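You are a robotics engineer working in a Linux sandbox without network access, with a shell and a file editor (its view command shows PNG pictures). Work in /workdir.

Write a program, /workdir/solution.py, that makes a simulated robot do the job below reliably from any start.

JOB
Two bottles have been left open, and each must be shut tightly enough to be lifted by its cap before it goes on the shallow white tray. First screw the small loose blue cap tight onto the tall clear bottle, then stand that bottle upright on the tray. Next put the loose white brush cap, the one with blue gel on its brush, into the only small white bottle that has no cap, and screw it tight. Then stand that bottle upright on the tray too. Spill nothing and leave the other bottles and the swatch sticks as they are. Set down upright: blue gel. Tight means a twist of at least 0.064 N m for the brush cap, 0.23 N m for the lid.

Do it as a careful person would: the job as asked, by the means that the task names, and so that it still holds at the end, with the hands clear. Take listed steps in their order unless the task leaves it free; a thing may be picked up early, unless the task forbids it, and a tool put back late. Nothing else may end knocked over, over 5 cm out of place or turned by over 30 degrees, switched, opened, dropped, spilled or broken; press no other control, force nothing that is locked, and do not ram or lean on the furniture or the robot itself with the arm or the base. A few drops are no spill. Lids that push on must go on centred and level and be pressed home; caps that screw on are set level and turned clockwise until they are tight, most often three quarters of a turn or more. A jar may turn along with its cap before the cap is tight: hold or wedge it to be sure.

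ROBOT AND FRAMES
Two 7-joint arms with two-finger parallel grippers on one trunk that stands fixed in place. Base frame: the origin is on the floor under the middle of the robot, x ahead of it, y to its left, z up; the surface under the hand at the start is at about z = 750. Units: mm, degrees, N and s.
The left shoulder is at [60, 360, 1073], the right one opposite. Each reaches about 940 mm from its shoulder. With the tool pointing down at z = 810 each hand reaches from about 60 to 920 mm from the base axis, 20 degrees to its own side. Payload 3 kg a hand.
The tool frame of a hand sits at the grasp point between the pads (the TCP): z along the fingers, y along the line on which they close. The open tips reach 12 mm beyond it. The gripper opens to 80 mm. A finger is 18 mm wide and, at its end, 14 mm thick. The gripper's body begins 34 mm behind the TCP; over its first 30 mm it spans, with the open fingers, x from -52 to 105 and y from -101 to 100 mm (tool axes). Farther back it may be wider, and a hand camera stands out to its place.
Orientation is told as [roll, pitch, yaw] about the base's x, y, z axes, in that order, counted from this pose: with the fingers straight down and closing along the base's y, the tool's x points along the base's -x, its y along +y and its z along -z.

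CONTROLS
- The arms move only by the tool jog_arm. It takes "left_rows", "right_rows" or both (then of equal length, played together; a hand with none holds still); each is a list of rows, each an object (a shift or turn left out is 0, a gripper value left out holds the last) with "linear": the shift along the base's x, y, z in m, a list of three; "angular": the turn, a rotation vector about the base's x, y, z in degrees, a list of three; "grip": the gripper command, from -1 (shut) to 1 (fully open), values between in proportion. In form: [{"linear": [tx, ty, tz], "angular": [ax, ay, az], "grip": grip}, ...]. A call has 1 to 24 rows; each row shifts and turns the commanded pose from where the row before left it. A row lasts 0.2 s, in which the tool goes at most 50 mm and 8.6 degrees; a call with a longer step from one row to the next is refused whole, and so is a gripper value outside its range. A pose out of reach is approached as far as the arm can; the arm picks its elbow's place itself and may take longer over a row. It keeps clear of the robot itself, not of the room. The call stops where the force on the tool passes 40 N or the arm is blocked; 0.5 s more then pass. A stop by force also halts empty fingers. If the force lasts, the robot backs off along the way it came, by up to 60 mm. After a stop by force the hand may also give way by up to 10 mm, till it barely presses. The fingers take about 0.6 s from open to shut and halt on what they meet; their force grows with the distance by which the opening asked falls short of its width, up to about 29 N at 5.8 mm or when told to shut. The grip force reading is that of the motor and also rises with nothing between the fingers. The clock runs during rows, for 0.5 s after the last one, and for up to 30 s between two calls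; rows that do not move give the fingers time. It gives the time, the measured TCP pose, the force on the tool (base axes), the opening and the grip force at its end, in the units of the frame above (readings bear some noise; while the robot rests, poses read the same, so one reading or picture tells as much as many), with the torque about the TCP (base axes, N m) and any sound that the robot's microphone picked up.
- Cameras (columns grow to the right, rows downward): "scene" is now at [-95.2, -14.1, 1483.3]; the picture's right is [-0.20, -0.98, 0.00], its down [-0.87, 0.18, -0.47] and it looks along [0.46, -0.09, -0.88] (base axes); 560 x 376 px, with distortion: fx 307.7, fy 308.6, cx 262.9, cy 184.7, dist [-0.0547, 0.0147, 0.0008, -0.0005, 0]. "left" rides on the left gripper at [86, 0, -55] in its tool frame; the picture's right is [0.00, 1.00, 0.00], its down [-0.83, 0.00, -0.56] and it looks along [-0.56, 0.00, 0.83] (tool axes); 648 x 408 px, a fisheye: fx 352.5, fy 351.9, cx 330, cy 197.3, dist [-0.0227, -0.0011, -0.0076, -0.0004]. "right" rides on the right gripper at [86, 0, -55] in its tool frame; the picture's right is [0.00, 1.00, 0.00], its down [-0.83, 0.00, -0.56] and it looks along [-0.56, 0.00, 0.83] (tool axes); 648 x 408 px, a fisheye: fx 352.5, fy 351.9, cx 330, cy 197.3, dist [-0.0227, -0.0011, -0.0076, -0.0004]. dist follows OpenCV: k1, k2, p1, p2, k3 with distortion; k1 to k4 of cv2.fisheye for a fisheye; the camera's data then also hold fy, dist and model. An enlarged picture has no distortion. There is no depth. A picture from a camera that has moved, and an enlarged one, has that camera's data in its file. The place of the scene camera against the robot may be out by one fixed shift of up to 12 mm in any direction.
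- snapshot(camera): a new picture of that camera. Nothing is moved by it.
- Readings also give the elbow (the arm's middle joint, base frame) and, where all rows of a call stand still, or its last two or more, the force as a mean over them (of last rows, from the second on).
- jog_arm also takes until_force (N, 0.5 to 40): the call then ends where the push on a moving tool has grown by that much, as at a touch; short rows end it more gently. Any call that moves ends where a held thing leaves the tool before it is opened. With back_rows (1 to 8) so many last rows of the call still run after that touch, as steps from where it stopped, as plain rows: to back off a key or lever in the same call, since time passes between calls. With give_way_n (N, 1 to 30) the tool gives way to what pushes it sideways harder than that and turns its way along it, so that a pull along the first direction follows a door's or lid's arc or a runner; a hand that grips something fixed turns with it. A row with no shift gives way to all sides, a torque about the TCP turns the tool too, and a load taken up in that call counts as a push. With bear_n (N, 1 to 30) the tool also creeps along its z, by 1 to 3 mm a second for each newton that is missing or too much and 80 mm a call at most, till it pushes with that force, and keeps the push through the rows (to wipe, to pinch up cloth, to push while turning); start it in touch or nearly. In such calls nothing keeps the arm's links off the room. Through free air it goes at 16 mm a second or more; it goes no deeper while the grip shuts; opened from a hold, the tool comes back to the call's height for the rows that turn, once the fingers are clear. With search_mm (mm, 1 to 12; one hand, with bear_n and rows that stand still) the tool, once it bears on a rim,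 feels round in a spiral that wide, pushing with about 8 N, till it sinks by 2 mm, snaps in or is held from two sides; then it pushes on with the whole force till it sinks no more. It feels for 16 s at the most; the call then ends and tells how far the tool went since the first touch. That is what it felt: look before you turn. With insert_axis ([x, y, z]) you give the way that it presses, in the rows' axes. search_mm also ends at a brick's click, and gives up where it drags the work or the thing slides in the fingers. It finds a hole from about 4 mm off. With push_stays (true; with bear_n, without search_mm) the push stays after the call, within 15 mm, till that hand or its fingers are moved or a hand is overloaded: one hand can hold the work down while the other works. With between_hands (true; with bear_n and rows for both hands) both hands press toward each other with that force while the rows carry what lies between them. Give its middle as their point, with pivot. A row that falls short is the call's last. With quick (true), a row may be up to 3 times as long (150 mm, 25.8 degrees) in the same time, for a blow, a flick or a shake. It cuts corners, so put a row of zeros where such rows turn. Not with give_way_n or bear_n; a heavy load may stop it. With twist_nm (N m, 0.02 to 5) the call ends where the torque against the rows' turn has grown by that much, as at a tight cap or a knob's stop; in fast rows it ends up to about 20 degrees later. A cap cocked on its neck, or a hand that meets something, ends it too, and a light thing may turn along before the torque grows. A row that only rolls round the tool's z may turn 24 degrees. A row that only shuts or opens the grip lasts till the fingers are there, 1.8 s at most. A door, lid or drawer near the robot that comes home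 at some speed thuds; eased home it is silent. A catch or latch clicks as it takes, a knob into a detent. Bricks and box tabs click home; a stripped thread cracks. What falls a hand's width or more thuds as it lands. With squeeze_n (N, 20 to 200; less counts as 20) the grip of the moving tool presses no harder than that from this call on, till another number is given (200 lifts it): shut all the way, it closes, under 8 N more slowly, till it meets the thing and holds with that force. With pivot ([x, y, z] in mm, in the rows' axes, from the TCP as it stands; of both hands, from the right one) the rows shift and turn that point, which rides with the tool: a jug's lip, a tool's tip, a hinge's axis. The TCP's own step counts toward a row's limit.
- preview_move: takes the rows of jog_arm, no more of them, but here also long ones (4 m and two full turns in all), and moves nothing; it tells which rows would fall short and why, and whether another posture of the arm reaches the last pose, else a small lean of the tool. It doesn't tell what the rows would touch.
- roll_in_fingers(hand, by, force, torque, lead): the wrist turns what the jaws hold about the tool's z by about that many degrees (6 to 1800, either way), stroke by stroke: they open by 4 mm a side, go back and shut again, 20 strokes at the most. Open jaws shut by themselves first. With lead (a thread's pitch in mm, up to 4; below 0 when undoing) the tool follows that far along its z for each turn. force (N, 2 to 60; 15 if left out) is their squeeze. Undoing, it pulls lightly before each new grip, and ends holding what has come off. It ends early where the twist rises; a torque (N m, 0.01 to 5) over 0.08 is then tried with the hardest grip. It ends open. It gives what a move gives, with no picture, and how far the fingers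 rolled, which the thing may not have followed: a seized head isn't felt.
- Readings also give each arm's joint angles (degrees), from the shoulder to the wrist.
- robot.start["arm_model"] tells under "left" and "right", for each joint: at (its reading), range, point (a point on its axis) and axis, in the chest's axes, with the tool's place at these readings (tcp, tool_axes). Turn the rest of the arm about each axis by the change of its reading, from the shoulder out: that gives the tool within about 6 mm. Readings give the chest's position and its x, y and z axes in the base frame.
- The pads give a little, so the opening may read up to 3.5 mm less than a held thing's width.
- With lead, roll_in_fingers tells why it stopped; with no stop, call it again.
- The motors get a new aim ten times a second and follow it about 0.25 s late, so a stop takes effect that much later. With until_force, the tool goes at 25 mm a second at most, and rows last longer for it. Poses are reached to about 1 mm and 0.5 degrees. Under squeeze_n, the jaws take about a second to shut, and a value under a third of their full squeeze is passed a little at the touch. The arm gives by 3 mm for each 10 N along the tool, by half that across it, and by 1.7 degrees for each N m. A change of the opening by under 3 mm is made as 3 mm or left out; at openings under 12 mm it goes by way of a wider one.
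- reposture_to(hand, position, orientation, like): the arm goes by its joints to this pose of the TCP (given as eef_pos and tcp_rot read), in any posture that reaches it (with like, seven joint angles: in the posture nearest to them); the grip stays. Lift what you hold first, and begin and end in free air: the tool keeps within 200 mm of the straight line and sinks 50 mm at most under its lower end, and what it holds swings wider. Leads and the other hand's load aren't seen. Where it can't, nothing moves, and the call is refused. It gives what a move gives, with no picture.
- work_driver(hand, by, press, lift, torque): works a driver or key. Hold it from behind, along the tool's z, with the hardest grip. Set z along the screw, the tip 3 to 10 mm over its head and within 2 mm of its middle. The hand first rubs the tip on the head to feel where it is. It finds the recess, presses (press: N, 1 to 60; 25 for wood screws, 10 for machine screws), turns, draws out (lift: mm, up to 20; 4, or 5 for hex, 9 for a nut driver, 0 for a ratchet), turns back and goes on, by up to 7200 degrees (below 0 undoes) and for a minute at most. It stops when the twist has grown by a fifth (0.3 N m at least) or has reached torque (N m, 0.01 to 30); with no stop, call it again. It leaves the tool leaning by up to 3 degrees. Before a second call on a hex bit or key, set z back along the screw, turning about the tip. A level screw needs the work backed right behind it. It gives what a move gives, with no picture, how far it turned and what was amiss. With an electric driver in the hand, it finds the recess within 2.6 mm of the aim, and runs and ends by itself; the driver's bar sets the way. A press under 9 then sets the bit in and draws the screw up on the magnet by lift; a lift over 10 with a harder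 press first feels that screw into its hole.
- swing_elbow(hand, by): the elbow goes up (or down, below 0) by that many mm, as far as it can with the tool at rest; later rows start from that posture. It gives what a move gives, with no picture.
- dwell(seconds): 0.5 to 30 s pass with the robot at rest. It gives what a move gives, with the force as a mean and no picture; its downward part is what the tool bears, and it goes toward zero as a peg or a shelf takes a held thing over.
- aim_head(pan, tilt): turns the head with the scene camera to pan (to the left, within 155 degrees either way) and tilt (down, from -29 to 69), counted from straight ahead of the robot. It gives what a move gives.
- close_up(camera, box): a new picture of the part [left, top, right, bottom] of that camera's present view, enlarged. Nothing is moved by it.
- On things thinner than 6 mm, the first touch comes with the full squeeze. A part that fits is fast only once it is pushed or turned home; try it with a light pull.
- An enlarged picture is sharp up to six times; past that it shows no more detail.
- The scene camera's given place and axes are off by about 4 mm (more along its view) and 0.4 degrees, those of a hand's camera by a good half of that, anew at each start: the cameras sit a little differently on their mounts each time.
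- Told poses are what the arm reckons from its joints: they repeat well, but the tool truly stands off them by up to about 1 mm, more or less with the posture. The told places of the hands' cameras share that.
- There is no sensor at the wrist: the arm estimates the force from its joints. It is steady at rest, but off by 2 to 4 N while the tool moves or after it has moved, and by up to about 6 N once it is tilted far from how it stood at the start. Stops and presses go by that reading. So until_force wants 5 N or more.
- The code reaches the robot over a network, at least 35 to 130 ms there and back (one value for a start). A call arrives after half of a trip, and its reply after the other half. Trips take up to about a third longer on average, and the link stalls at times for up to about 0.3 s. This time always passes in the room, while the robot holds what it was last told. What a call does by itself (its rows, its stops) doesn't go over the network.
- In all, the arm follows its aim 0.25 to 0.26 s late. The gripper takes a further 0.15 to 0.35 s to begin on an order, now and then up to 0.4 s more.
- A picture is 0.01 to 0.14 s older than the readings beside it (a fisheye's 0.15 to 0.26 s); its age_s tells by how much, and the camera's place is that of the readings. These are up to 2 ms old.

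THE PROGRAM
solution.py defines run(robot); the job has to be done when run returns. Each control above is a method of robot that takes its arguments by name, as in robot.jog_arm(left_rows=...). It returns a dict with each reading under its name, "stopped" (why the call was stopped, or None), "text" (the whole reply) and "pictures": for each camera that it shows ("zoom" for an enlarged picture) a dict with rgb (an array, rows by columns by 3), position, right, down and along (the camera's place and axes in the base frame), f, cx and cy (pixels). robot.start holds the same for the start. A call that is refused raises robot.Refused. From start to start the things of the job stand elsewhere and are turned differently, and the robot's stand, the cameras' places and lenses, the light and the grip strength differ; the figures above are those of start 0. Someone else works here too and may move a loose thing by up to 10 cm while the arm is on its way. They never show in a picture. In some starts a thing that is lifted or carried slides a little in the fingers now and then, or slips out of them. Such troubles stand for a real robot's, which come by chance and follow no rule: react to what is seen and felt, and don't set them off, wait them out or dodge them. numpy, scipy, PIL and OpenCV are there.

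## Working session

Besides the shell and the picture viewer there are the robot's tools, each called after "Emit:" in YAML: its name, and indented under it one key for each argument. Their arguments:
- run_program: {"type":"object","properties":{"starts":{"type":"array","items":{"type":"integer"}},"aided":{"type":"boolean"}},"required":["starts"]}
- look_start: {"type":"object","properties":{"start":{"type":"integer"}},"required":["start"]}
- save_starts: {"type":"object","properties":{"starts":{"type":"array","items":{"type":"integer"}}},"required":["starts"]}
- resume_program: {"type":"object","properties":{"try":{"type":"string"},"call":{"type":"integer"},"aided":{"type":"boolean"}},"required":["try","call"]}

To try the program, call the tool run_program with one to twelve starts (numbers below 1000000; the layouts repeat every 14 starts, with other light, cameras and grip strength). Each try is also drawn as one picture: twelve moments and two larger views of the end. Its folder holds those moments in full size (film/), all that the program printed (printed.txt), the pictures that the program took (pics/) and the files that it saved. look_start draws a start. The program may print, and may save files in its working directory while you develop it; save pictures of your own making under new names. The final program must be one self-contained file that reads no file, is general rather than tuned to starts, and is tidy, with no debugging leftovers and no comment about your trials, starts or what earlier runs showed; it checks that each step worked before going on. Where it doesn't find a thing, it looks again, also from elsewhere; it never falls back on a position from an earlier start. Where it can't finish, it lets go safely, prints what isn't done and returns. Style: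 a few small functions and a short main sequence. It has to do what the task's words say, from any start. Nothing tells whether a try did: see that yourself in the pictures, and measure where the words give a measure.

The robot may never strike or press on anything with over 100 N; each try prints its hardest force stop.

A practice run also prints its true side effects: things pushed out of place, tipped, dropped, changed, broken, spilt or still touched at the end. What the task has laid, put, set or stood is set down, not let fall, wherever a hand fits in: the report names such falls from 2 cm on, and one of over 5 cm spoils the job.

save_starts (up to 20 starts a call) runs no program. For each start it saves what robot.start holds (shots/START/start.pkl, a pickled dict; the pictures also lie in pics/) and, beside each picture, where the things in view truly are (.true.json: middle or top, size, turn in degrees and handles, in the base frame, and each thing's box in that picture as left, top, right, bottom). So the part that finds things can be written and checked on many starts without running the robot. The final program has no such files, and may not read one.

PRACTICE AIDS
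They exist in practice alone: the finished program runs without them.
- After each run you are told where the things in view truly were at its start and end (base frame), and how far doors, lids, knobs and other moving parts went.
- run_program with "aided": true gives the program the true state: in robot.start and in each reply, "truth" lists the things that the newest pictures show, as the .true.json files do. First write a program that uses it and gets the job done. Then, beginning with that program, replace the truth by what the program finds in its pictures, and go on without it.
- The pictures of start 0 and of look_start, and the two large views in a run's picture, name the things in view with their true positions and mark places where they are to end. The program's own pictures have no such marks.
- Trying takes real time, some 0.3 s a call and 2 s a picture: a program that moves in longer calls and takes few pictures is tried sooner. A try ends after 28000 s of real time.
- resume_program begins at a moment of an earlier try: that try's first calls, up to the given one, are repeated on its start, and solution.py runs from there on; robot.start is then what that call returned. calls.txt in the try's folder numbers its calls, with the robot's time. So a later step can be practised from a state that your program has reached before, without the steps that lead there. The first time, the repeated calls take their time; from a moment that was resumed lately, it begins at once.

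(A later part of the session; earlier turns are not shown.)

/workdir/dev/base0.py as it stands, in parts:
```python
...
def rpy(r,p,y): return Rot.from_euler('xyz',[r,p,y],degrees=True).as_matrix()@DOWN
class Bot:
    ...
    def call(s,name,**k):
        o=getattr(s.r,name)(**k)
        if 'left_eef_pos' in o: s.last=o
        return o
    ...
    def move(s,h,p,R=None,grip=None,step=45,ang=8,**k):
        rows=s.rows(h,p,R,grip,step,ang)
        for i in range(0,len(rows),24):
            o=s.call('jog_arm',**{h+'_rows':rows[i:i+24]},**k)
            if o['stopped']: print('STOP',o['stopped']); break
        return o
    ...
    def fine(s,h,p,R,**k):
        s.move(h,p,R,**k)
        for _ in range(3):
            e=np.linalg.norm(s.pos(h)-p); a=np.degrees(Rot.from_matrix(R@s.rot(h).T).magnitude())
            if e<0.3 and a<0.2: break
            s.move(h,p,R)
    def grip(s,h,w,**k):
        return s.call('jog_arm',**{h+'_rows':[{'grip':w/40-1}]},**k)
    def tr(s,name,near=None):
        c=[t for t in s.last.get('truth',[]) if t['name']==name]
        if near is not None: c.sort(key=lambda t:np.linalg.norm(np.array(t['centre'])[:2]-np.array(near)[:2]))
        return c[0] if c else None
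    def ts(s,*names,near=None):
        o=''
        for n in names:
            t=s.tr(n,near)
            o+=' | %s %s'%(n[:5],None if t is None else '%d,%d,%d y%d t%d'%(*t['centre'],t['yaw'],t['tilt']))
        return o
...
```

View /workdir/v/a.png

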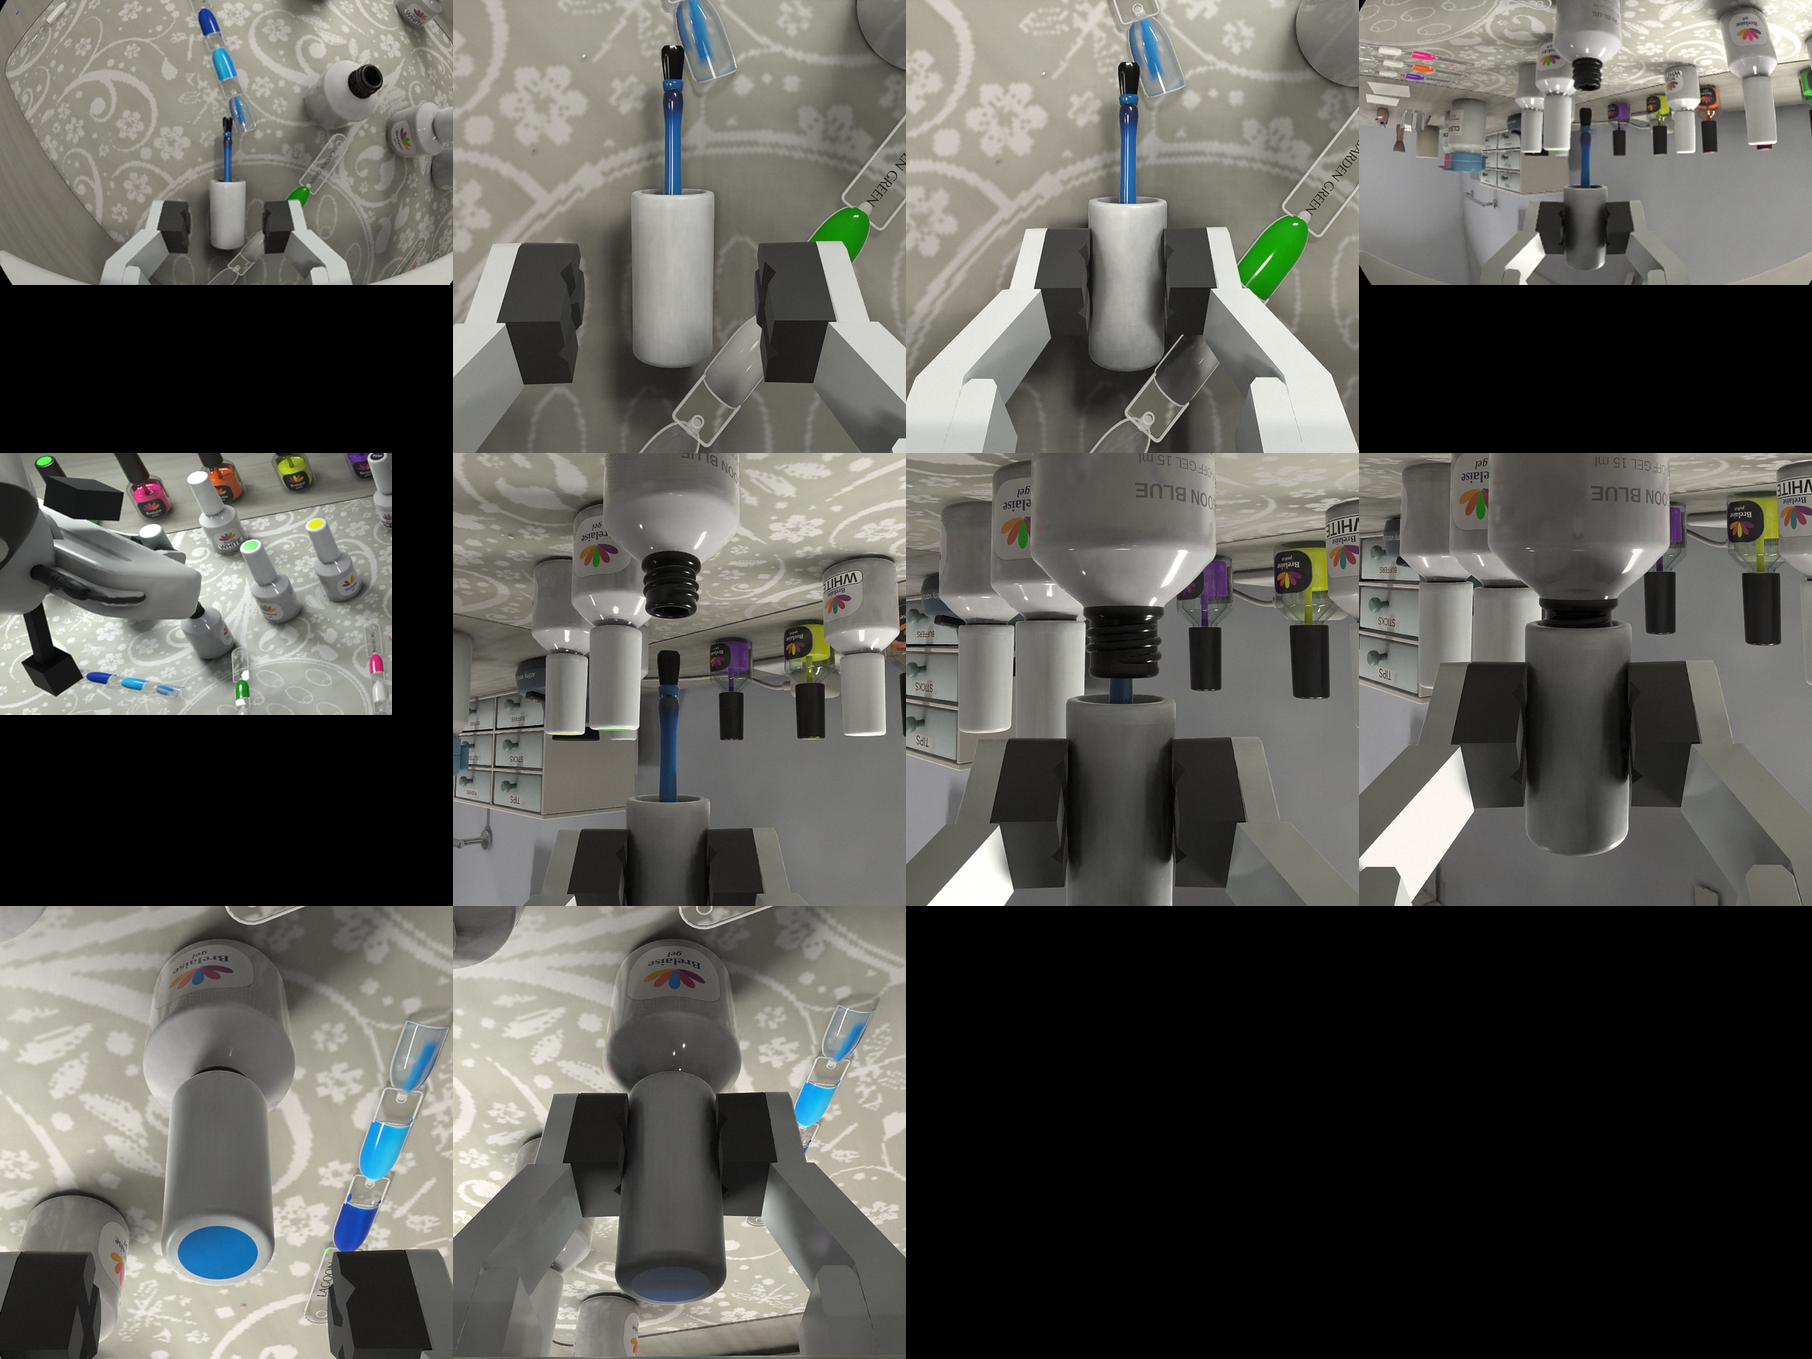

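```bash
cd /workdir; cat dev/base0.py > solution.py; cat >> solution.py <<'EOF'
def run(robot):
    b=Bot(robot)
    G=np.array([704,261.])
    def p(t=''): 
        L=b.last; c=b.tr('brush cap',G); g=b.tr('blue gel bottle')
        print(t,L['left_tcp_rot'][2],'z',L['left_eef_pos'][2],'ML',L['left_moment'][2],'Fz',L['left_ft_force'][2],L['left_grasp_force'],'cap',c['yaw'],'bot',g['yaw'],'rel',(c['yaw']-g['yaw'])%360,g['centre'],g['tilt'],{k:v for k,v in L.items() if v and not k.startswith(('left','right','chest','head','truth','pictures','text','clock'))} or '')
    b.call('snapshot',camera='left')
    b.grip('left',34)
    for bear,sq in ((8,20),(15,20),(25,20),(15,30),(25,30),(30,200)):
        b.move('left',np.r_[G,825],rpy(0,0,60))
        G=np.array(b.tr('blue gel bottle')['centre'][:2])
        b.fine('left',np.r_[G,818],rpy(0,0,60))
        b.grip('left',0,squeeze_n=sq); p('shut %d %d'%(bear,sq))
        for i in range(6):
            o=b.call('jog_arm',left_rows=[{'angular':[0,0,-4]}]*5,bear_n=bear); p()
        b.call('dwell',seconds=0.5); p('rest')
        b.grip('left',34); p('open')
EOF
```

```text
(no output)
```

Emit:
resume_program:
  try: "runs/007_start1"
  call: 69
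  aided: true

```text
start 1: the program ran to its end; ended at 230 s after 86 calls; force stops 0; side effects: none; picture: runs/008_start1/film.png
truly, at the start (base frame, mm): cleanser refill bottle middle [451.0, 18.0, 824.0], turned 153.0 degrees; white swatch tray middle [374.0, -210.0, 756.0], turned -143.0 degrees; blue gel bottle middle [704.0, 261.0, 777.0], turned -4.0 degrees; brush cap middle [628.0, 276.0, 760.0], turned -47.0 degrees; lid middle [400.0, 180.0, 758.0], turned -90.0 degrees; remover dispenser lid middle [742.0, -125.0, 850.0], turned to 0.0 degrees (shut 0.0, open 125.0); green swatch stick middle [631.0, 237.0, 753.0], turned -177.0 degrees; drill switch middle [585.0, -209.0, 773.0], slid to 0.0 (shut 0.0, open 7.0); blue swatch stick middle [686.0, 342.0, 753.0], turned -119.0 degrees; cleanser dispenser lid middle [732.0, -25.0, 850.0], turned to 0.0 degrees (shut 0.0, open 125.0); yellow swatch stick middle [645.0, 476.0, 753.0], turned 179.0 degrees; nail drill middle [585.0, -220.0, 760.0], turned -90.0 degrees; brush cap middle [731.0, 204.0, 793.0], turned -117.0 degrees; glass brush dish middle [655.0, -165.0, 768.0], turned -90.0 degrees; buffing block middle [645.0, -260.0, 762.0], turned -86.0 degrees; drill bit middle [585.0, -305.0, 760.0], turned to -0.0 degrees (shut 0.0, open 360.0)
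truly, at the end (base frame, mm): cleanser refill bottle middle [451.0, 18.0, 824.0], turned 153.0 degrees; white swatch tray middle [374.0, -210.0, 756.0], turned -143.0 degrees; blue gel bottle middle [726.0, 262.0, 777.0], turned 21.0 degrees; brush cap middle [726.0, 262.0, 793.0], turned -125.0 degrees; brush cap middle [731.0, 204.0, 793.0], turned -117.0 degrees; flowered work mat middle [708.0, 270.0, 751.0], turned -90.0 degrees; green gel bottle middle [731.0, 204.0, 777.0], turned -117.0 degrees; brush cap middle [776.0, 326.0, 793.0], turned -102.0 degrees; pink gel bottle middle [776.0, 326.0, 777.0], turned -102.0 degrees; blue swatch stick middle [687.0, 342.0, 753.0], turned -119.0 degrees; brush cap middle [744.0, 151.0, 793.0], turned -50.0 degrees; brush cap middle [838.0, 250.0, 793.0], turned -74.0 degrees; yellow gel bottle middle [744.0, 151.0, 777.0], turned -50.0 degrees; green swatch stick middle [630.0, 237.0, 753.0], turned -177.0 degrees; white gel bottle middle [838.0, 250.0, 777.0], turned -74.0 degrees; brush cap middle [828.0, 390.0, 793.0], turned -100.0 degrees
truly, parts that move: remover dispenser lid turns from 0 (shut) to 125 (open) degrees: 0 at the start, 0 to 0 on the way, 0 at the end; drill switch slides from 0 (shut) to 7 (open) mm: 0 at the start, 0 to 0 on the way, 0 at the end; cleanser dispenser lid turns from 0 (shut) to 125 (open) degrees: 0 at the start, 0 to 0 on the way, 0 at the end; drill bit turns from 0 (shut) to 360 (open) degrees: -0 at the start, -0 to -0 on the way, -0 at the end
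0, 777.0] 0 
shut 15 30 60.0 z 818.7 ML 0.13 Fz -0.6 25.8 cap -141.0 bot 6.0 rel 213.0 [714.0, 260.0, 777.0] 0 
 39.9 z 818.4 ML 0.36 Fz 15.5 25.9 cap -160.0 bot -14.0 rel 214.0 [716.0, 259.0, 777.0] 0 
 20.1 z 818.5 ML 0.42 Fz 13.7 26.1 cap 180.0 bot -34.0 rel 214.0 [716.0, 259.0, 777.0] 0 
 0.0 z 818.5 ML 0.07 Fz 12.8 25.8 cap 160.0 bot -54.0 rel 214.0 [716.0, 259.0, 777.0] 0 
 -20.0 z 818.5 ML 0.28 Fz 15.9 26.1 cap 140.0 bot -74.0 rel 214.0 [716.0, 260.0, 777.0] 0 
 -40.1 z 818.5 ML 0.25 Fz 16.2 25.6 cap 120.0 bot -94.0 rel 214.0 [716.0, 260.0, 777.0] 0 
 -59.9 z 818.5 ML 0.22 Fz 16.3 25.6 cap 100.0 bot -113.0 rel 213.0 [716.0, 260.0, 777.0] 0 
rest -60.0 z 818.5 ML 0.18 Fz 16.4 25.5 cap 100.0 bot -114.0 rel 214.0 [716.0, 260.0, 777.0] 0 
open -60.0 z 818.6 ML 0.33 Fz 0.6 0.1 cap 100.0 bot -114.0 rel 214.0 [716.0, 260.0, 777.0] 0 
shut 25 30 60.4 z 817.4 ML 0.34 Fz 1.6 25.7 cap 101.0 bot -113.0 rel 214.0 [716.0, 260.0, 777.0] 0 
 40.5 z 816.0 ML 0.12 Fz 23.2 24.7 cap 86.0 bot -127.0 rel 213.0 [719.0, 259.0, 777.0] 0 
 20.5 z 815.8 ML 0.32 Fz 23.9 25.0 cap 68.0 bot -146.0 rel 214.0 [720.0, 259.0, 777.0] 0 
 0.3 z 815.6 ML 0.21 Fz 23.9 25.6 cap 48.0 bot -166.0 rel 214.0 [721.0, 258.0, 777.0] 0 
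 -19.9 z 815.5 ML 0.43 Fz 24.4 26.2 cap 28.0 bot 174.0 rel 214.0 [721.0, 258.0, 777.0] 0 
 -39.6 z 815.4 ML 0.27 Fz 24.5 25.7 cap 8.0 bot 154.0 rel 214.0 [721.0, 258.0, 777.0] 0 
 -59.7 z 815.4 ML 0.4 Fz 26.9 26.2 cap -12.0 bot 134.0 rel 214.0 [721.0, 257.0, 777.0] 0 
rest -59.9 z 815.4 ML 0.31 Fz 26.7 25.7 cap -12.0 bot 134.0 rel 214.0 [721.0, 257.0, 777.0] 0 
open -59.9 z 815.7 ML 0.13 Fz 0.0 0.2 cap -12.0 bot 134.0 rel 214.0 [722.0, 258.0, 777.0] 0 
shut 30 200 59.9 z 818.2 ML 0.13 Fz -0.1 43.0 cap -5.0 bot 141.0 rel 214.0 [721.0, 263.0, 778.0] 0 
 40.5 z 817.9 ML 0.24 Fz 29.9 43.4 cap -25.0 bot 121.0 rel 214.0 [724.0, 262.0, 777.0] 0 
 20.4 z 817.8 ML 0.14 Fz 29.6 42.9 cap -45.0 bot 101.0 rel 214.0 [724.0, 261.0, 777.0] 0 
 0.3 z 817.8 ML 0.35 Fz 30.8 43.4 cap -65.0 bot 81.0 rel 214.0 [724.0, 261.0, 777.0] 0 
 -19.6 z 817.8 ML 0.4 Fz 30.8 43.0 cap -85.0 bot 62.0 rel 213.0 [725.0, 262.0, 777.0] 0 
 -39.8 z 817.9 ML 0.46 Fz 29.7 42.8 cap -105.0 bot 42.0 rel 213.0 [725.0, 262.0, 777.0] 0 
 -59.5 z 817.9 ML 0.26 Fz 30.6 42.8 cap -124.0 bot 22.0 rel 214.0 [726.0, 262.0, 777.0] 1 
rest -59.8 z 817.9 ML 0.17 Fz 30.9 43.3 cap -125.0 bot 21.0 rel 214.0 [725.0, 262.0, 777.0] 1 
open -59.8 z 818.2 ML 0.31 Fz -0.2 0.0 cap -125.0 bot 21.0 rel 214.0 [726.0, 262.0, 777.0] 0
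```

```bash
cd /workdir; head -27 runs/008_start1/printed.txt | sed 's/\.0//g' | cut -c1-130
```

```text
shut 8 20 60.1 z 818.1 ML 0.12 Fz 2 16.2 cap -151 bot -23 rel 232 [704, 261, 777] 0 
 40.2 z 817.7 ML 0.12 Fz 6.7 16.7 cap -171 bot -42 rel 231 [705, 260, 777] 0 
 20.2 z 817.8 ML 0.21 Fz 5.3 16.3 cap 169 bot -61 rel 230 [706, 260, 777] 0 
 0.1 z 817.8 ML 0.55 Fz 8.7 16.6 cap 149 bot -79 rel 228 [706, 260, 777] 0 
 -19.9 z 817.8 ML 09 Fz 8.1 16.9 cap 129 bot -99 rel 228 [706, 260, 777] 0 
 -39.6 z 817.7 ML 04 Fz 9.1 16.4 cap 109 bot -118 rel 227 [706, 259, 777] 0 
 -59.6 z 817.8 ML 0.18 Fz 8.7 17 cap 89 bot -138 rel 227 [706, 260, 777] 0 
rest -59.6 z 817.8 ML 0.16 Fz 8.2 16.6 cap 89 bot -138 rel 227 [706, 260, 777] 0 
open -59.6 z 817.8 ML 0.28 Fz 1.3 0.1 cap 89 bot -138 rel 227 [706, 259, 777] 0 
shut 15 20 59.8 z 818.6 ML 0.25 Fz 0.1 17.1 cap 89 bot -138 rel 227 [706, 259, 777] 0 
 39.9 z 818.1 ML 0.38 Fz 16.1 17.2 cap 69 bot -153 rel 222 [709, 259, 777] 0 
 19.7 z 818.1 ML 0.4 Fz 15.3 17.6 cap 49 bot -170 rel 219 [709, 257, 777] 0 
 0.1 z 818 ML 0.18 Fz 14.9 17.1 cap 30 bot 172 rel 218 [709, 257, 777] 0 
 -19.9 z 818 ML 0.12 Fz 16.5 16.6 cap 10 bot 154 rel 216 [709, 257, 777] 0 
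 -39.9 z 818 ML 0.34 Fz 15.2 17.7 cap -10 bot 134 rel 216 [709, 257, 777] 0 
 -60 z 818 ML 0.29 Fz 14.2 16.9 cap -30 bot 114 rel 216 [708, 257, 777] 0 
rest -60.2 z 818 ML 0.23 Fz 14.3 17.3 cap -30 bot 114 rel 216 [708, 257, 777] 0 
open -60.2 z 818.1 ML 0.16 Fz 0.6 0 cap -30 bot 114 rel 216 [708, 256, 777] 0 
shut 25 20 59.9 z 818.3 ML 0.3 Fz 1 16.7 cap -30 bot 114 rel 216 [709, 256, 777] 0 
 40.5 z 818 ML 0.2 Fz 24.9 17.1 cap -49 bot 97 rel 214 [712, 256, 777] 0 
 20.6 z 817.9 ML 0.26 Fz 24 16.6 cap -69 bot 78 rel 213 [713, 255, 777] 0 
 0.3 z 817.8 ML 0.26 Fz 27 17.1 cap -88 bot 58 rel 214 [713, 254, 777] 0 
 -19.6 z 817.8 ML 0.18 Fz 25.8 17 cap -108 bot 38 rel 214 [713, 255, 777] 0 
 -39.7 z 817.7 ML 0.45 Fz 24.8 16.9 cap -128 bot 18 rel 214 [714, 254, 777] 0 
 -59.6 z 817.7 ML 0.1 Fz 26.6 17.1 cap -148 bot -2 rel 214 [714, 254, 777] 0 
rest -59.8 z 817.7 ML -02 Fz 26.1 17.1 cap -148 bot -2 rel 214 [714, 254, 777] 1 
open -59.8 z 818 ML 0.18 Fz -1.1 0.1 cap -148 bot -2 rel 214 [715, 254, 777] 0 
```

```bash
cd /workdir; cat dev/base0.py > solution.py; cat >> solution.py <<'EOF'
def run(robot):
    b=Bot(robot)
    G=np.array([704,261.])
    b.call('snapshot',camera='left')
    b.grip('left',34)
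    for bear,sq in ((0,0),(12,30),(28,30),(0,0),(28,30)):
        b.move('left',np.r_[G,825],rpy(0,0,60))
        G=np.array(b.tr('blue gel bottle')['centre'][:2])
        b.fine('left',np.r_[G,818],rpy(0,0,60))
        if bear: b.grip('left',0,squeeze_n=sq)
        M=[]
        for i in range(90):
            o=b.call('jog_arm',left_rows=[{'angular':[0,0,-3]}],**({'bear_n':bear} if bear else {})); M.append([o['left_moment'][2],*o['left_ft_force']])
        M=np.array(M)[5:]
        print(bear,M.mean(0).round(3),M.std(0).round(3),np.corrcoef(M[1:,0],M[:-1,0])[0,1].round(2),b.ts('brush cap','blue gel bottle',near=G))
        b.grip('left',34)
EOF
```

```text
(no output)
```

Emit:
resume_program:
  try: "runs/007_start1"
  call: 69
  aided: true

```text
start 1: the program ran to its end; ended at 523 s after 485 calls; force stops 0; side effects: none; picture: runs/009_start1/film.png
truly, at the start (base frame, mm): cleanser refill bottle middle [451.0, 18.0, 824.0], turned 153.0 degrees; white swatch tray middle [374.0, -210.0, 756.0], turned -143.0 degrees; blue gel bottle middle [704.0, 261.0, 777.0], turned -4.0 degrees; brush cap middle [628.0, 276.0, 760.0], turned -47.0 degrees; lid middle [400.0, 180.0, 758.0], turned -90.0 degrees; remover dispenser lid middle [742.0, -125.0, 850.0], turned to 0.0 degrees (shut 0.0, open 125.0); green swatch stick middle [631.0, 237.0, 753.0], turned -177.0 degrees; drill switch middle [585.0, -209.0, 773.0], slid to 0.0 (shut 0.0, open 7.0); blue swatch stick middle [686.0, 342.0, 753.0], turned -119.0 degrees; cleanser dispenser lid middle [732.0, -25.0, 850.0], turned to 0.0 degrees (shut 0.0, open 125.0); yellow swatch stick middle [645.0, 476.0, 753.0], turned 179.0 degrees; nail drill middle [585.0, -220.0, 760.0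], turned -90.0 degrees; brush cap middle [731.0, 204.0, 793.0], turned -117.0 degrees; glass brush dish middle [655.0, -165.0, 768.0], turned -90.0 degrees; buffing block middle [645.0, -260.0, 762.0], turned -86.0 degrees; drill bit middle [585.0, -305.0, 760.0], turned to -0.0 degrees (shut 0.0, open 360.0)
truly, at the end (base frame, mm): cleanser refill bottle middle [451.0, 18.0, 824.0], turned 153.0 degrees; white swatch tray middle [374.0, -210.0, 756.0], turned -143.0 degrees; blue gel bottle middle [704.0, 261.0, 777.0], turned -22.0 degrees; brush cap middle [704.0, 261.0, 794.0], turned -151.0 degrees; brush cap middle [731.0, 204.0, 793.0], turned -117.0 degrees; flowered work mat middle [708.0, 270.0, 751.0], turned -90.0 degrees; green gel bottle middle [731.0, 204.0, 777.0], turned -117.0 degrees; brush cap middle [775.0, 325.0, 793.0], turned -102.0 degrees; blue swatch stick middle [686.0, 342.0, 753.0], turned -119.0 degrees; green swatch stick middle [630.0, 237.0, 753.0], turned -177.0 degrees; pink gel bottle middle [775.0, 325.0, 777.0], turned -102.0 degrees; brush cap middle [744.0, 151.0, 793.0], turned -50.0 degrees; yellow gel bottle middle [744.0, 151.0, 777.0], turned -50.0 degrees; brush cap middle [838.0, 250.0, 793.0], turned -74.0 degrees; white gel bottle middle [838.0, 250.0, 777.0], turned -74.0 degrees; pink swatch stick middle [628.0, 128.0, 753.0], turned -179.0 degrees
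truly, parts that move: remover dispenser lid turns from 0 (shut) to 125 (open) degrees: 0 at the start, 0 to 0 on the way, 0 at the end; drill switch slides from 0 (shut) to 7 (open) mm: 0 at the start, 0 to 0 on the way, 0 at the end; cleanser dispenser lid turns from 0 (shut) to 125 (open) degrees: 0 at the start, 0 to 0 on the way, 0 at the end; drill bit turns from 0 (shut) to 360 (open) degrees: -0 at the start, -0 to -0 on the way, -0 at the end
0 [ 0.198 -0.881  0.828  0.216] [0.093 0.912 0.879 0.897] -0.02  | brush 705,261,794 y-151 t0 | blue  705,261,777 y-23 t0
12 [ 0.008 -2.989  1.019  0.302] [0.007 0.105 0.125 0.166] 0.23  | brush 704,261,794 y-151 t0 | blue  704,261,777 y-23 t0
28 [ 0.005 -3.053  0.998  0.107] [0.008 0.108 0.085 0.133] 0.28  | brush 704,261,794 y-151 t0 | blue  704,261,777 y-22 t0
0 [-0.003 -2.887  1.272 -0.012] [0.01  0.108 0.106 0.09 ] 0.58  | brush 704,261,794 y-151 t0 | blue  704,261,777 y-22 t0
28 [-0.012 -2.801  1.414  0.205] [0.007 0.087 0.09  0.098] 0.49  | brush 704,261,794 y-151 t0 | blue  704,261,777 y-22 t0
```

```bash
cd /workdir; python3 - <<'EOF'
s=open('solution.py').read()
s=s.replace("((0,0),(12,30),(28,30),(0,0),(28,30))","((12,30),(28,30),(0,0),(20,30))")
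s+="        b.call('jog_arm',left_rows=[{'linear':[0,0,0.025]}]+[{'angular':[0,0,18]}]*15)\n"
open('solution.py','w').write(s)
EOF
```

```text
(no output)
```

Emit:
resume_program:
  try: "runs/007_start1"
  call: 69
  aided: true

```text
start 1: the program ran to its end; ended at 459 s after 393 calls; force stops 0; side effects: none; picture: runs/010_start1/film.png
truly, at the start (base frame, mm): cleanser refill bottle middle [451.0, 18.0, 824.0], turned 153.0 degrees; white swatch tray middle [374.0, -210.0, 756.0], turned -143.0 degrees; blue gel bottle middle [704.0, 261.0, 777.0], turned -4.0 degrees; brush cap middle [628.0, 276.0, 760.0], turned -47.0 degrees; lid middle [400.0, 180.0, 758.0], turned -90.0 degrees; remover dispenser lid middle [742.0, -125.0, 850.0], turned to 0.0 degrees (shut 0.0, open 125.0); green swatch stick middle [631.0, 237.0, 753.0], turned -177.0 degrees; drill switch middle [585.0, -209.0, 773.0], slid to 0.0 (shut 0.0, open 7.0); blue swatch stick middle [686.0, 342.0, 753.0], turned -119.0 degrees; cleanser dispenser lid middle [732.0, -25.0, 850.0], turned to 0.0 degrees (shut 0.0, open 125.0); yellow swatch stick middle [645.0, 476.0, 753.0], turned 179.0 degrees; nail drill middle [585.0, -220.0, 760.0], turned -90.0 degrees; brush cap middle [731.0, 204.0, 793.0], turned -117.0 degrees; glass brush dish middle [655.0, -165.0, 768.0], turned -90.0 degrees; buffing block middle [645.0, -260.0, 762.0], turned -86.0 degrees; drill bit middle [585.0, -305.0, 760.0], turned to -0.0 degrees (shut 0.0, open 360.0)
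truly, at the end (base frame, mm): cleanser refill bottle middle [451.0, 18.0, 824.0], turned 153.0 degrees; white swatch tray middle [374.0, -210.0, 756.0], turned -143.0 degrees; blue gel bottle middle [712.0, 257.0, 777.0], turned -71.0 degrees; brush cap middle [712.0, 257.0, 793.0], turned 143.0 degrees; brush cap middle [732.0, 205.0, 793.0], turned -117.0 degrees; flowered work mat middle [709.0, 271.0, 751.0], turned -90.0 degrees; green gel bottle middle [732.0, 205.0, 777.0], turned -117.0 degrees; brush cap middle [776.0, 326.0, 793.0], turned -102.0 degrees; pink gel bottle middle [776.0, 326.0, 777.0], turned -102.0 degrees; brush cap middle [744.0, 152.0, 793.0], turned -50.0 degrees; blue swatch stick middle [687.0, 343.0, 753.0], turned -119.0 degrees; green swatch stick middle [631.0, 238.0, 753.0], turned -177.0 degrees; yellow gel bottle middle [744.0, 152.0, 777.0], turned -50.0 degrees; brush cap middle [839.0, 251.0, 793.0], turned -74.0 degrees; white gel bottle middle [839.0, 251.0, 777.0], turned -74.0 degrees; pink swatch stick middle [628.0, 129.0, 753.0], turned -179.0 degrees
truly, parts that move: remover dispenser lid turns from 0 (shut) to 125 (open) degrees: 0 at the start, 0 to 0 on the way, 0 at the end; drill switch slides from 0 (shut) to 7 (open) mm: 0 at the start, 0 to 0 on the way, 0 at the end; cleanser dispenser lid turns from 0 (shut) to 125 (open) degrees: 0 at the start, 0 to 0 on the way, 0 at the end; drill bit turns from 0 (shut) to 360 (open) degrees: -0 at the start, -0 to -0 on the way, -0 at the end
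12 [ 0.244 -1.462 -0.315 12.042] [0.105 1.237 1.035 1.322] -0.0  | brush 706,260,793 y-61 t0 | blue  706,260,777 y79 t0
28 [ 0.3   -1.513 -0.362 27.588] [0.123 1.434 1.43  1.476] 0.13  | brush 709,259,793 y53 t0 | blue  709,259,777 y-161 t0
0 [ 0.187 -1.4    0.828  0.036] [0.085 0.856 0.923 0.838] -0.06  | brush 710,259,793 y53 t0 | blue  710,259,777 y-161 t0
20 [ 2.4900e-01 -1.2670e+00 -6.0000e-03  2.0031e+01] [0.105 1.176 0.948 1.147] 0.01  | brush 712,257,793 y143 t0 | blue  712,257,777 y-70 t0
```

```bash
cd /workdir; cat > dev/aided1.py <<'EOF'
import numpy as np, cv2, pickle, json
from scipy.spatial.transform import Rotation as Rot
DOWN = np.diag([-1.0, 1.0, -1.0])
LOG=open('log.txt','w'); META=[]
def log(*a): print(*a,file=LOG,flush=True)
def rpy(r,p,y): return Rot.from_euler('xyz',[r,p,y],degrees=True).as_matrix()@DOWN
def unit(a): return np.array([np.cos(np.radians(a)),np.sin(np.radians(a)),0])
def azim(v): return np.degrees(np.arctan2(v[1],v[0]))
def at(p,z): return np.array([p[0],p[1],z],float)
def project(p,X):
    v=np.atleast_2d(X)-p['position']; x,y,z=v@p['right'],v@p['down'],v@p['along']
    fy=p.get('fy',p['f']); k=p.get('dist')
    if p.get('model')=='fisheye':
        r=np.hypot(x,y)+1e-9; t=np.arctan2(r,z); td=t*(1+k[0]*t**2+k[1]*t**4+k[2]*t**6+k[3]*t**8); a,b=x/r*td,y/r*td
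    else:
        a,b=x/z,y/z
        if k is not None:
            r2=a*a+b*b; g=1+k[0]*r2+k[1]*r2*r2+k[4]*r2**3
            a,b=a*g+2*k[2]*a*b+k[3]*(r2+2*a*a), b*g+k[2]*(r2+2*b*b)+2*k[3]*a*b
    return np.c_[p['f']*a+p['cx'],fy*b+p['cy']]
NAMES={'lid':'lid','cleanser refill bottle':'bottle','white swatch tray':'tray','blue gel bottle':'gel','brush cap':'brush'}
class Bot:
    def __init__(s,robot):
        s.r=robot; s.last=robot.start; s.T={}; s.n=0; s.held=None; s.rel=None; s.note(robot.start,'start'); s.scene=robot.start['pictures']['scene']
    def note(s,o,name):
        if not hasattr(s,'g0'): s.g0=np.array([t for t in o['truth'] if t['name']=='blue gel bottle'][0]['centre'])
        for t in o.get('truth',[]):
            k=NAMES.get(t['name']); c=np.array(t['centre'])
            if k is None: continue
            if k=='brush' and abs(c[2]-793)<2 and min(np.linalg.norm((c-s.g0)[:2]-q) for q in [(27,-57),(39,-110),(71,65),(124,129),(111,194),(134,-11),(136,-161)])<12: continue
            if k=='brush' and abs(c[2]-793)<2 and c[0]-s.g0[0]>100: continue
            if k in s.T and k!=s.held and (np.linalg.norm(c-s.T[k]['c'])>6) and not(s.held and {k,s.held} in({'lid','bottle'},{'brush','gel'})): log('MOVED',s.n,name,k,s.T[k]['c'],s.T[k]['yaw'],'->',c,t['yaw'],t['tilt'],'L',s.last['left_eef_pos'],'R',s.last['right_eef_pos'])
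            s.T[k]=dict(t,c=c)
            if k==s.held:
                rel=rpy(*s.last['left_tcp_rot']).T@(c-s.last['left_eef_pos'])
                if s.rel is None: s.rel=rel
                log('   ' if np.linalg.norm(rel-s.rel)<1.6 else 'SLID',s.n,s.last['clock'],k,rel.round(1),'tilt',t['tilt'],'pitch',s.last['left_tcp_rot'][1],c,'w',s.last['left_grip_width'])
                if np.linalg.norm(rel-s.rel)>=1.6: s.rel=rel
    def call(s,name,**k):
        o=getattr(s.r,name)(**k); s.n+=1
        if 'left_eef_pos' in o: s.last=o
        x=[l for l in o['text'].split('\n') if not l.startswith(('left','right','chest','head','clock','taken')) and 'times;' not in l and 'changed by as much' not in l]
        if x: log('TEXT',s.n,name,x)
        s.note(o,name); return o
    def hold(s,k): s.held=k; s.rel=None; s.note(s.last,'hold')
    def snap(s,cam,tag):
        p=s.call('snapshot',camera=cam)['pictures'][cam]; s.meta(tag,cam); return p
    def meta(s,tag,cam):
        META.append(dict(n=s.n,tag=tag,cam=cam,T={k:{a:b for a,b in v.items() if a!='c'} for k,v in s.T.items()},pose={h:[s.last[h+'_eef_pos'],s.last[h+'_tcp_rot'],s.last[h+'_grip_width']] for h in('left','right')})); json.dump(META,open('meta.json','w'))
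    def zoom(s,cam,X,half,tag):
        p=dict(s.r.start['pictures'][cam])
        if cam!='scene':
            R=rpy(*s.last[cam+'_tcp_rot']); p.update(position=s.last[cam+'_eef_pos']+R@[86,0,-55],right=R@[0,1,0],down=R@[-.828,0,-.561],along=R@[-.561,0,.828])
        u=project(p,X)[0]; h=half*p['f']/np.linalg.norm(np.array(X)-p['position']); H,W=p['rgb'].shape[:2]
        o=s.call('close_up',camera=cam,box=[int(max(0,u[0]-h)),int(max(0,u[1]-h)),int(min(W,u[0]+h)),int(min(H,u[1]+h))]); s.meta(tag,cam); return o['pictures']['zoom']
class Lost(Exception): pass
class Arm:
    def __init__(s,b,h): s.b=b; s.h=h; s.aim=s.pos; s.R=s.rot; s.ang=np.zeros(2)
    pos=property(lambda s:np.array(s.b.last[s.h+'_eef_pos'],float))
    rot=property(lambda s:rpy(*s.b.last[s.h+'_tcp_rot']))
    width=property(lambda s:s.b.last[s.h+'_grip_width'])
    def jog(s,rows,**k):
        o=s.b.call('jog_arm',**{s.h+'_rows':rows},**k)
        if s.b.held and s.h=='left' and (s.width<10 or 'left' in (o['stopped'] or '').split(':')[-1]): raise Lost()
        return o
    def go(s,p=None,pitch=None,yaw=None,step=45,ang=8,width=None,**k):
        p=s.aim if p is None else np.array(p,float); a=np.array([s.ang[0] if pitch is None else pitch,s.ang[1] if yaw is None else yaw],float)
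        n=max(1,int(np.ceil(max(np.linalg.norm(p-s.aim)/step,np.linalg.norm(a-s.ang)/ang))))
        Rs=[s.R]+[rpy(0,*(s.ang+(a-s.ang)*(i+1)/n)) for i in range(n)]
        rows=[{'linear':list((p-s.aim)/n/1000),'angular':list(Rot.from_matrix(Rs[i+1]@Rs[i].T).as_rotvec(degrees=True))} for i in range(n)]
        if width is not None: rows[0]['grip']=width/40-1
        for i in range(0,n,24):
            o=s.jog(rows[i:i+24],**k)
            if o['stopped']: break
        s.aim,s.ang,s.R=p,a,Rs[-1]
        if o['stopped'] or np.linalg.norm(s.pos-p)>2: s.aim=s.pos
        return o
    def fine(s,p,**k):
        s.go(p,**k); E=[]
        for i in range(6):
            e=p-s.pos; E.append(round(np.linalg.norm(e),1))
            if np.linalg.norm(e)<0.55: break
            s.go(s.aim+0.7*e)
        log('fine',s.h,*E,'ang',round(np.degrees(Rot.from_matrix(s.rot@s.R.T).magnitude()),1))
    def grip(s,w,**k): return s.jog([{'grip':w/40-1}],**k)
def job(b):
    L,R=Arm(b,'left'),Arm(b,'right'); c=lambda k:b.T[k]['c']
    b.zoom('scene',[380,100,780],200,'s_front'); b.zoom('scene',[350,-190,750],230,'s_tray'); b.zoom('scene',[640,230,770],190,'s_mat')
    L.go([400,130,1020],20,0); b.snap('left','h_front')
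    # hold the bottle
    az=azim(c('bottle')-[330,-400,0]); d=unit(az)
    R.go(at(c('bottle'),980)-d*130,90,az-180); b.snap('right','r_high')
    L.go([400,280,1020],0,-60)
    R.go(at(c('bottle'),850)-d*90); b.snap('right','r_near')
    R.go(at(c('bottle'),822)-d*60)
    R.fine(at(c('bottle'),821),step=20); R.grip(0); b.snap('right','r_hold')
    v=c('bottle')-c('lid')
    if np.hypot(*v[:2])<100:
        R.go(R.aim+[0,0,3]); R.go(R.aim+[np.sign(v[0])*50,0,0],step=10); R.go(R.aim-[0,0,3]); v=c('bottle')-c('lid')
    L.go(at(c('lid'),960),0,azim(v)); b.snap('left','lid_high')
    L.go(at(c('lid'),800),width=48); b.zoom('left',c('lid'),35,'lid_near')
    L.fine(at(c('lid'),764.5),step=10); L.grip(0); b.hold('lid'); b.zoom('left',L.pos,30,'lid_held0')
    for z in (780,820,880,945): L.go(at(L.aim,z),step=25)
    L.go(at(c('bottle'),945),step=25); L.go(yaw=az-90,ang=20); L.fine(at(c('bottle'),920)); b.zoom('left',L.pos-[0,0,15],40,'lid_over')
    L.go(yaw=50,ang=20)
    L.fine(at(c('bottle')+L.pos-c('lid'),917)); L.go(at(L.aim,900),step=3,until_force=6); log('seat',L.pos,c('lid'),b.T['lid']['tilt']); b.hold(None)
    r0=b.T['lid']['yaw']-b.T['bottle']['yaw']
    for k in range(2):
        M=[]
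        for i in range(8):
            o=L.go(yaw=L.ang[1]-25,ang=6,bear_n=6); M.append(o['left_moment'][2])
        log('lid stroke',M,L.pos,c('lid'),'rel',(r0-b.T['lid']['yaw']+b.T['bottle']['yaw'])%360,o['left_grasp_force'],o['left_joint angles'])
        L.grip(45); L.go(L.pos+[0,0,8]); L.go(yaw=50 if k==0 else -90,ang=20); L.fine(at(c('lid'),901)); L.grip(0)
    R.grip(80); R.go(R.aim-d*90); b.snap('right','r_done'); R.go(R.aim+[0,0,200]); R.go([450,-560,1080],0,0)
    b.hold('lid')
    ty=b.T['tray']['yaw']; u=unit(ty); u=u if u@[-.5,-1,0]>0 else -u
    def carry(P,z):
        for i in range(4): L.go(L.aim+(at(P,z)-L.aim)/(4-i),step=20)
    L.go(L.aim+[0,0,22],step=10); b.snap('left','carry1'); b.zoom('scene',c('tray'),230,'s_tray2'); carry(c('tray')+u*48,L.aim[2]); L.go(at(L.aim,899),step=3,until_force=6); log('set',L.pos,c('bottle'),b.T['bottle']['foot_top_z']); b.hold(None); L.grip(60)
    L.go(at(L.aim,1000)); b.snap('left','placed1')
    # brush
    L.go(at(c('gel'),960)+[-20,0,0],20,0); b.snap('left','h_mat'); b.zoom('left',(c('gel')+c('brush'))/2,90,'h_mat_z')
    L.go(at(c('gel'),850),0,30); b.zoom('left',at(c('gel'),800),30,'neck_a')
    L.go(yaw=-150,ang=20); b.zoom('left',at(c('gel'),800),30,'neck_b')
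    az=b.T['brush']['yaw']+90; d=unit(az); T=at(c('brush'),768.5)-d*18
    L.go(at(L.aim,900)); L.go(T+[0,0,130],40,az-180,width=32); b.snap('left','brush_high'); T=at(c('brush'),768.5)-d*18
    L.go(T+[0,0,25]); b.zoom('left',c('brush'),48,'brush_near')
    L.fine(T,step=6); L.grip(0); b.hold('brush'); b.zoom('left',c('brush'),45,'brush_held0')
    for z in (785,830,900): L.go(at(L.aim,z),step=25)
    L.go(pitch=-50); L.go(yaw=-48)
    b.snap('left','brush_up')
    L.go(at(c('gel'),880)+L.pos-c('brush'),step=25); L.fine(at(c('gel'),845)+L.pos-c('brush'),step=20); b.zoom('left',at(c('gel'),822),45,'brush_over')
    L.go(L.aim-[0,0,52],step=4,until_force=6); log('in',L.pos,c('brush'),c('gel'),b.last['left_joint angles']); b.hold(None); b.zoom('left',at(c('gel'),805),35,'brush_in')
    L.grip(34); L.go(L.aim-L.rot[:,2]*40); L.go(L.aim+[0,0,50]); L.go(at(c('gel'),880),0,60); b.zoom('left',at(c('gel'),825),35,'captop')
    r0=b.T['brush']['yaw']-b.T['gel']['yaw']
    for bear,by in ((8,270),(8,270),(8,120),(15,120),(28,120)):
        L.fine(at(c('gel'),820),step=15); L.grip(0); z0=L.pos[2]
        L.go(yaw=60-by,ang=6,bear_n=bear); log('gel stroke',bear,by,z0,L.pos,c('gel'),'rel',(r0-b.T['brush']['yaw']+b.T['gel']['yaw'])%360)
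        L.grip(34); L.go(L.pos+[0,0,15]); L.go(yaw=60,ang=20)
    b.zoom('scene',c('tray'),230,'s_tray3'); b.snap('left','x')
    P=c('tray')-u*50; yaw=azim(c('bottle')-P); yaw-=360*(yaw>80)
    L.go(yaw=yaw,ang=20); L.fine(at(c('gel'),822),step=15); L.grip(0); b.hold('brush')
    L.go(L.aim+[0,0,20],step=10); L.go(L.aim+[-100,0,0],step=20); carry(P-u*60,L.aim[2]); carry(P,L.aim[2]); L.go(at(L.aim,818),step=3,until_force=6); log('set',L.pos,c('gel')); b.hold(None); L.grip(50)
    L.go(at(L.aim,1000)); b.snap('left','placed2')
def run(robot):
    b=Bot(robot)
    try: job(b)
    except Lost:
        k=b.held; b.held=None; log('LOST',b.n,k,b.last['left_eef_pos']); b.call('dwell',seconds=2); b.snap('left','lost'); b.snap('scene','lost'); log('LOST at',b.T[k])
    print(''.join(l for l in open('log.txt') if l[:4] in('LOST',))[:300])
EOF
cp dev/aided1.py solution.py
```

```text
(no output)
```

Emit:
run_program:
  starts: [2,7]
  aided: true

```text
start 2: the program ran to its end; ended at 221 s after 172 calls; force stops 0; side effects: none; picture: runs/011_start2/film.png
truly, at the start (base frame, mm): cleanser refill bottle middle [355.0, -28.0, 824.0], turned 35.0 degrees; white swatch tray middle [340.0, -265.0, 756.0], turned -86.0 degrees; blue gel bottle middle [654.0, 211.0, 777.0], turned -4.0 degrees; remover dispenser lid middle [692.0, -175.0, 850.0], turned to 0.0 degrees (shut 0.0, open 125.0); cleanser dispenser lid middle [682.0, -75.0, 850.0], turned to 0.0 degrees (shut 0.0, open 125.0); remover dispenser middle [695.0, -175.0, 800.0], turned -90.0 degrees; drill switch middle [535.0, -259.0, 773.0], slid to 0.0 (shut 0.0, open 7.0); glass brush dish middle [605.0, -215.0, 768.0], turned -90.0 degrees; nail drill middle [535.0, -270.0,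 760.0], turned -90.0 degrees; buffing block middle [595.0, -310.0, 762.0], turned -86.0 degrees; cleanser dispenser middle [685.0, -75.0, 800.0], turned -90.0 degrees; nail art brush middle [647.0, -303.0, 754.0], turned -87.0 degrees; lint-free wipe middle [539.0, -141.0, 750.0], its own corners [[511.0, -106.0, 750.0], [505.0, -168.0, 751.0], [567.0, -176.0, 750.0], [573.0, -114.0, 751.0]], 100% lying open; drill bit middle [535.0, -355.0, 760.0], turned to -0.0 degrees (shut 0.0, open 360.0); lint-free wipe middle [556.0, -66.0, 750.0], its own corners [[522.0, -37.0, 750.0], [528.0, -99.0, 750.0], [590.0, -95.0, 750.0], [584.0, -33.0, 750.0]], 100% lying open; brush cap middle [681.0, 154.0, 793.0], turned -117.0 degrees
truly, at the end (base frame, mm): cleanser refill bottle middle [342.0, -310.0, 828.0], turned 35.0 degrees; white swatch tray middle [340.0, -265.0, 756.0], turned -86.0 degrees; blue gel bottle middle [692.0, 224.0, 777.0], turned -146.0 degrees; brush cap middle [726.0, 276.0, 793.0], turned -102.0 degrees; brush cap middle [681.0, 154.0, 793.0], turned -117.0 degrees; brush cap middle [667.0, 182.0, 760.0], turned 99.0 degrees; pink gel bottle middle [726.0, 276.0, 777.0], turned -102.0 degrees; flowered work mat middle [659.0, 220.0, 751.0], turned -90.0 degrees; green gel bottle middle [681.0, 154.0, 777.0], turned -117.0 degrees; brush cap middle [788.0, 200.0, 793.0], turned -74.0 degrees; white gel bottle middle [788.0, 200.0, 777.0], turned -74.0 degrees; blue swatch stick middle [637.0, 292.0, 753.0], turned -119.0 degrees; brush cap middle [694.0, 101.0, 793.0], turned -50.0 degrees; yellow gel bottle middle [694.0, 101.0, 777.0], turned -50.0 degrees; brush cap middle [778.0, 340.0, 793.0], turned -100.0 degrees; green swatch stick middle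 [581.0, 187.0, 753.0], turned -177.0 degrees
truly, parts that move: remover dispenser lid turns from 0 (shut) to 125 (open) degrees: 0 at the start, 0 to 0 on the way, 0 at the end; cleanser dispenser lid turns from 0 (shut) to 125 (open) degrees: 0 at the start, 0 to 0 on the way, 0 at the end; drill switch slides from 0 (shut) to 7 (open) mm: 0 at the start, 0 to 0 on the way, 0 at the end; drill bit turns from 0 (shut) to 360 (open) degrees: -0 at the start, -0 to -0 on the way, -0 at the end
LOST 169 brush [691.9, 224.2, 841.8]
LOST at {'name': 'brush cap', 'centre': [667.0, 182.0, 760.0], 'size': [19.0, 19.0, 70.0], 'yaw': 99.0, 'tilt': 91, 'foot_top_z': [748.0, 773.0], 'c': array([667., 182., 760.])}

start 7: the program ran to its end; ended at 100 s after 79 calls; force stops 0; side effects: cleanser bottle tipped; picture: runs/011_start7/film.png
truly, at the start (base frame, mm): cleanser refill bottle middle [272.0, 0.0, 824.0], turned 96.0 degrees; white swatch tray middle [336.0, -210.0, 756.0], turned -163.0 degrees; blue gel bottle middle [604.0, 211.0, 777.0], turned -4.0 degrees; remover dispenser lid middle [642.0, -175.0, 850.0], turned to 0.0 degrees (shut 0.0, open 125.0); cleanser dispenser lid middle [632.0, -75.0, 850.0], turned to 0.0 degrees (shut 0.0, open 125.0); remover dispenser middle [645.0, -175.0, 800.0], turned -90.0 degrees; cleanser dispenser middle [635.0, -75.0, 800.0], turned -90.0 degrees; glass brush dish middle [555.0, -215.0, 768.0], turned -90.0 degrees; drill switch middle [485.0, -259.0, 773.0], slid to 0.0 (shut 0.0, open 7.0); lint-free wipe middle [489.0, -141.0, 750.0], its own corners [[461.0, -106.0, 750.0], [455.0, -168.0, 751.0], [517.0, -176.0, 750.0], [523.0, -114.0, 751.0]], 100% lying open; light bar middle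 [865.0, 340.0, 1077.0], turned to 0.0 degrees (shut 0.0, open 40.0); nail drill middle [485.0, -270.0, 760.0], turned -90.0 degrees; lint-free wipe middle [506.0, -66.0, 750.0], its own corners [[472.0, -37.0, 750.0], [478.0, -99.0, 750.0], [540.0, -95.0, 750.0], [534.0, -33.0, 750.0]], 100% lying open; brush cap middle [675.0, 276.0, 793.0], turned -102.0 degrees; buffing block middle [545.0, -310.0, 762.0], turned -86.0 degrees; brush cap middle [631.0, 154.0, 793.0], turned -117.0 degrees
truly, at the end (base frame, mm): cleanser refill bottle middle [257.0, -146.0, 787.0], turned -170.0 degrees; white swatch tray middle [337.0, -213.0, 756.0], turned -164.0 degrees; blue gel bottle middle [604.0, 211.0, 777.0], turned -4.0 degrees; lid middle [271.0, -213.0, 797.0], turned -161.0 degrees; lint-free wipe middle [506.0, -66.0, 750.0], its own corners [[472.0, -37.0, 750.0], [478.0, -99.0, 750.0], [540.0, -95.0, 750.0], [534.0, -33.0, 750.0]], 100% lying open; lint-free wipe middle [489.0, -141.0, 750.0], its own corners [[461.0, -106.0, 750.0], [455.0, -168.0, 751.0], [517.0, -176.0, 750.0], [523.0, -114.0, 751.0]], 100% lying open; purple swatch stick middle [526.0, 15.0, 753.0], turned -178.0 degrees; orange swatch stick middle [532.0, 47.0, 753.0], turned 178.0 degrees; dusting brush middle [530.0, -450.0, 787.0], turned -90.0 degrees; pink swatch stick middle [528.0, 78.0, 753.0], turned -179.0 degrees; drill switch middle [485.0, -259.0, 773.0], slid to 0.0 (shut 0.0, open 7.0); nail drill middle [485.0, -270.0, 760.0], turned -90.0 degrees; emery board middle [465.0, -455.0, 752.0], turned -89.0 degrees; glass brush dish middle [555.0, -215.0, 768.0], turned -90.0 degrees; cleanser dispenser lid middle [632.0, -75.0, 850.0], turned to 0.0 degrees (shut 0.0, open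 125.0); brush pot middle [615.0, -425.0, 793.0], turned -90.0 degrees
truly, parts that move: remover dispenser lid turns from 0 (shut) to 125 (open) degrees: 0 at the start, 0 to 0 on the way, 0 at the end; cleanser dispenser lid turns from 0 (shut) to 125 (open) degrees: 0 at the start, 0 to 0 on the way, 0 at the end; drill switch slides from 0 (shut) to 7 (open) mm: 0 at the start, 0 to 0 on the way, 0 at the end; light bar turns from 0 (shut) to 40 (open) degrees: 0 at the start, 0 to 0 on the way, 0 at the end
LOST 76 lid [276.6, -51.8, 922.4]
LOST at {'name': 'lid', 'centre': [271.0, -213.0, 797.0], 'size': [28.0, 28.0, 16.0], 'yaw': -161.0, 'tilt': 82, 'foot_top_z': [777.0, 818.0], 'c': array([ 271., -213.,  797.])}
```

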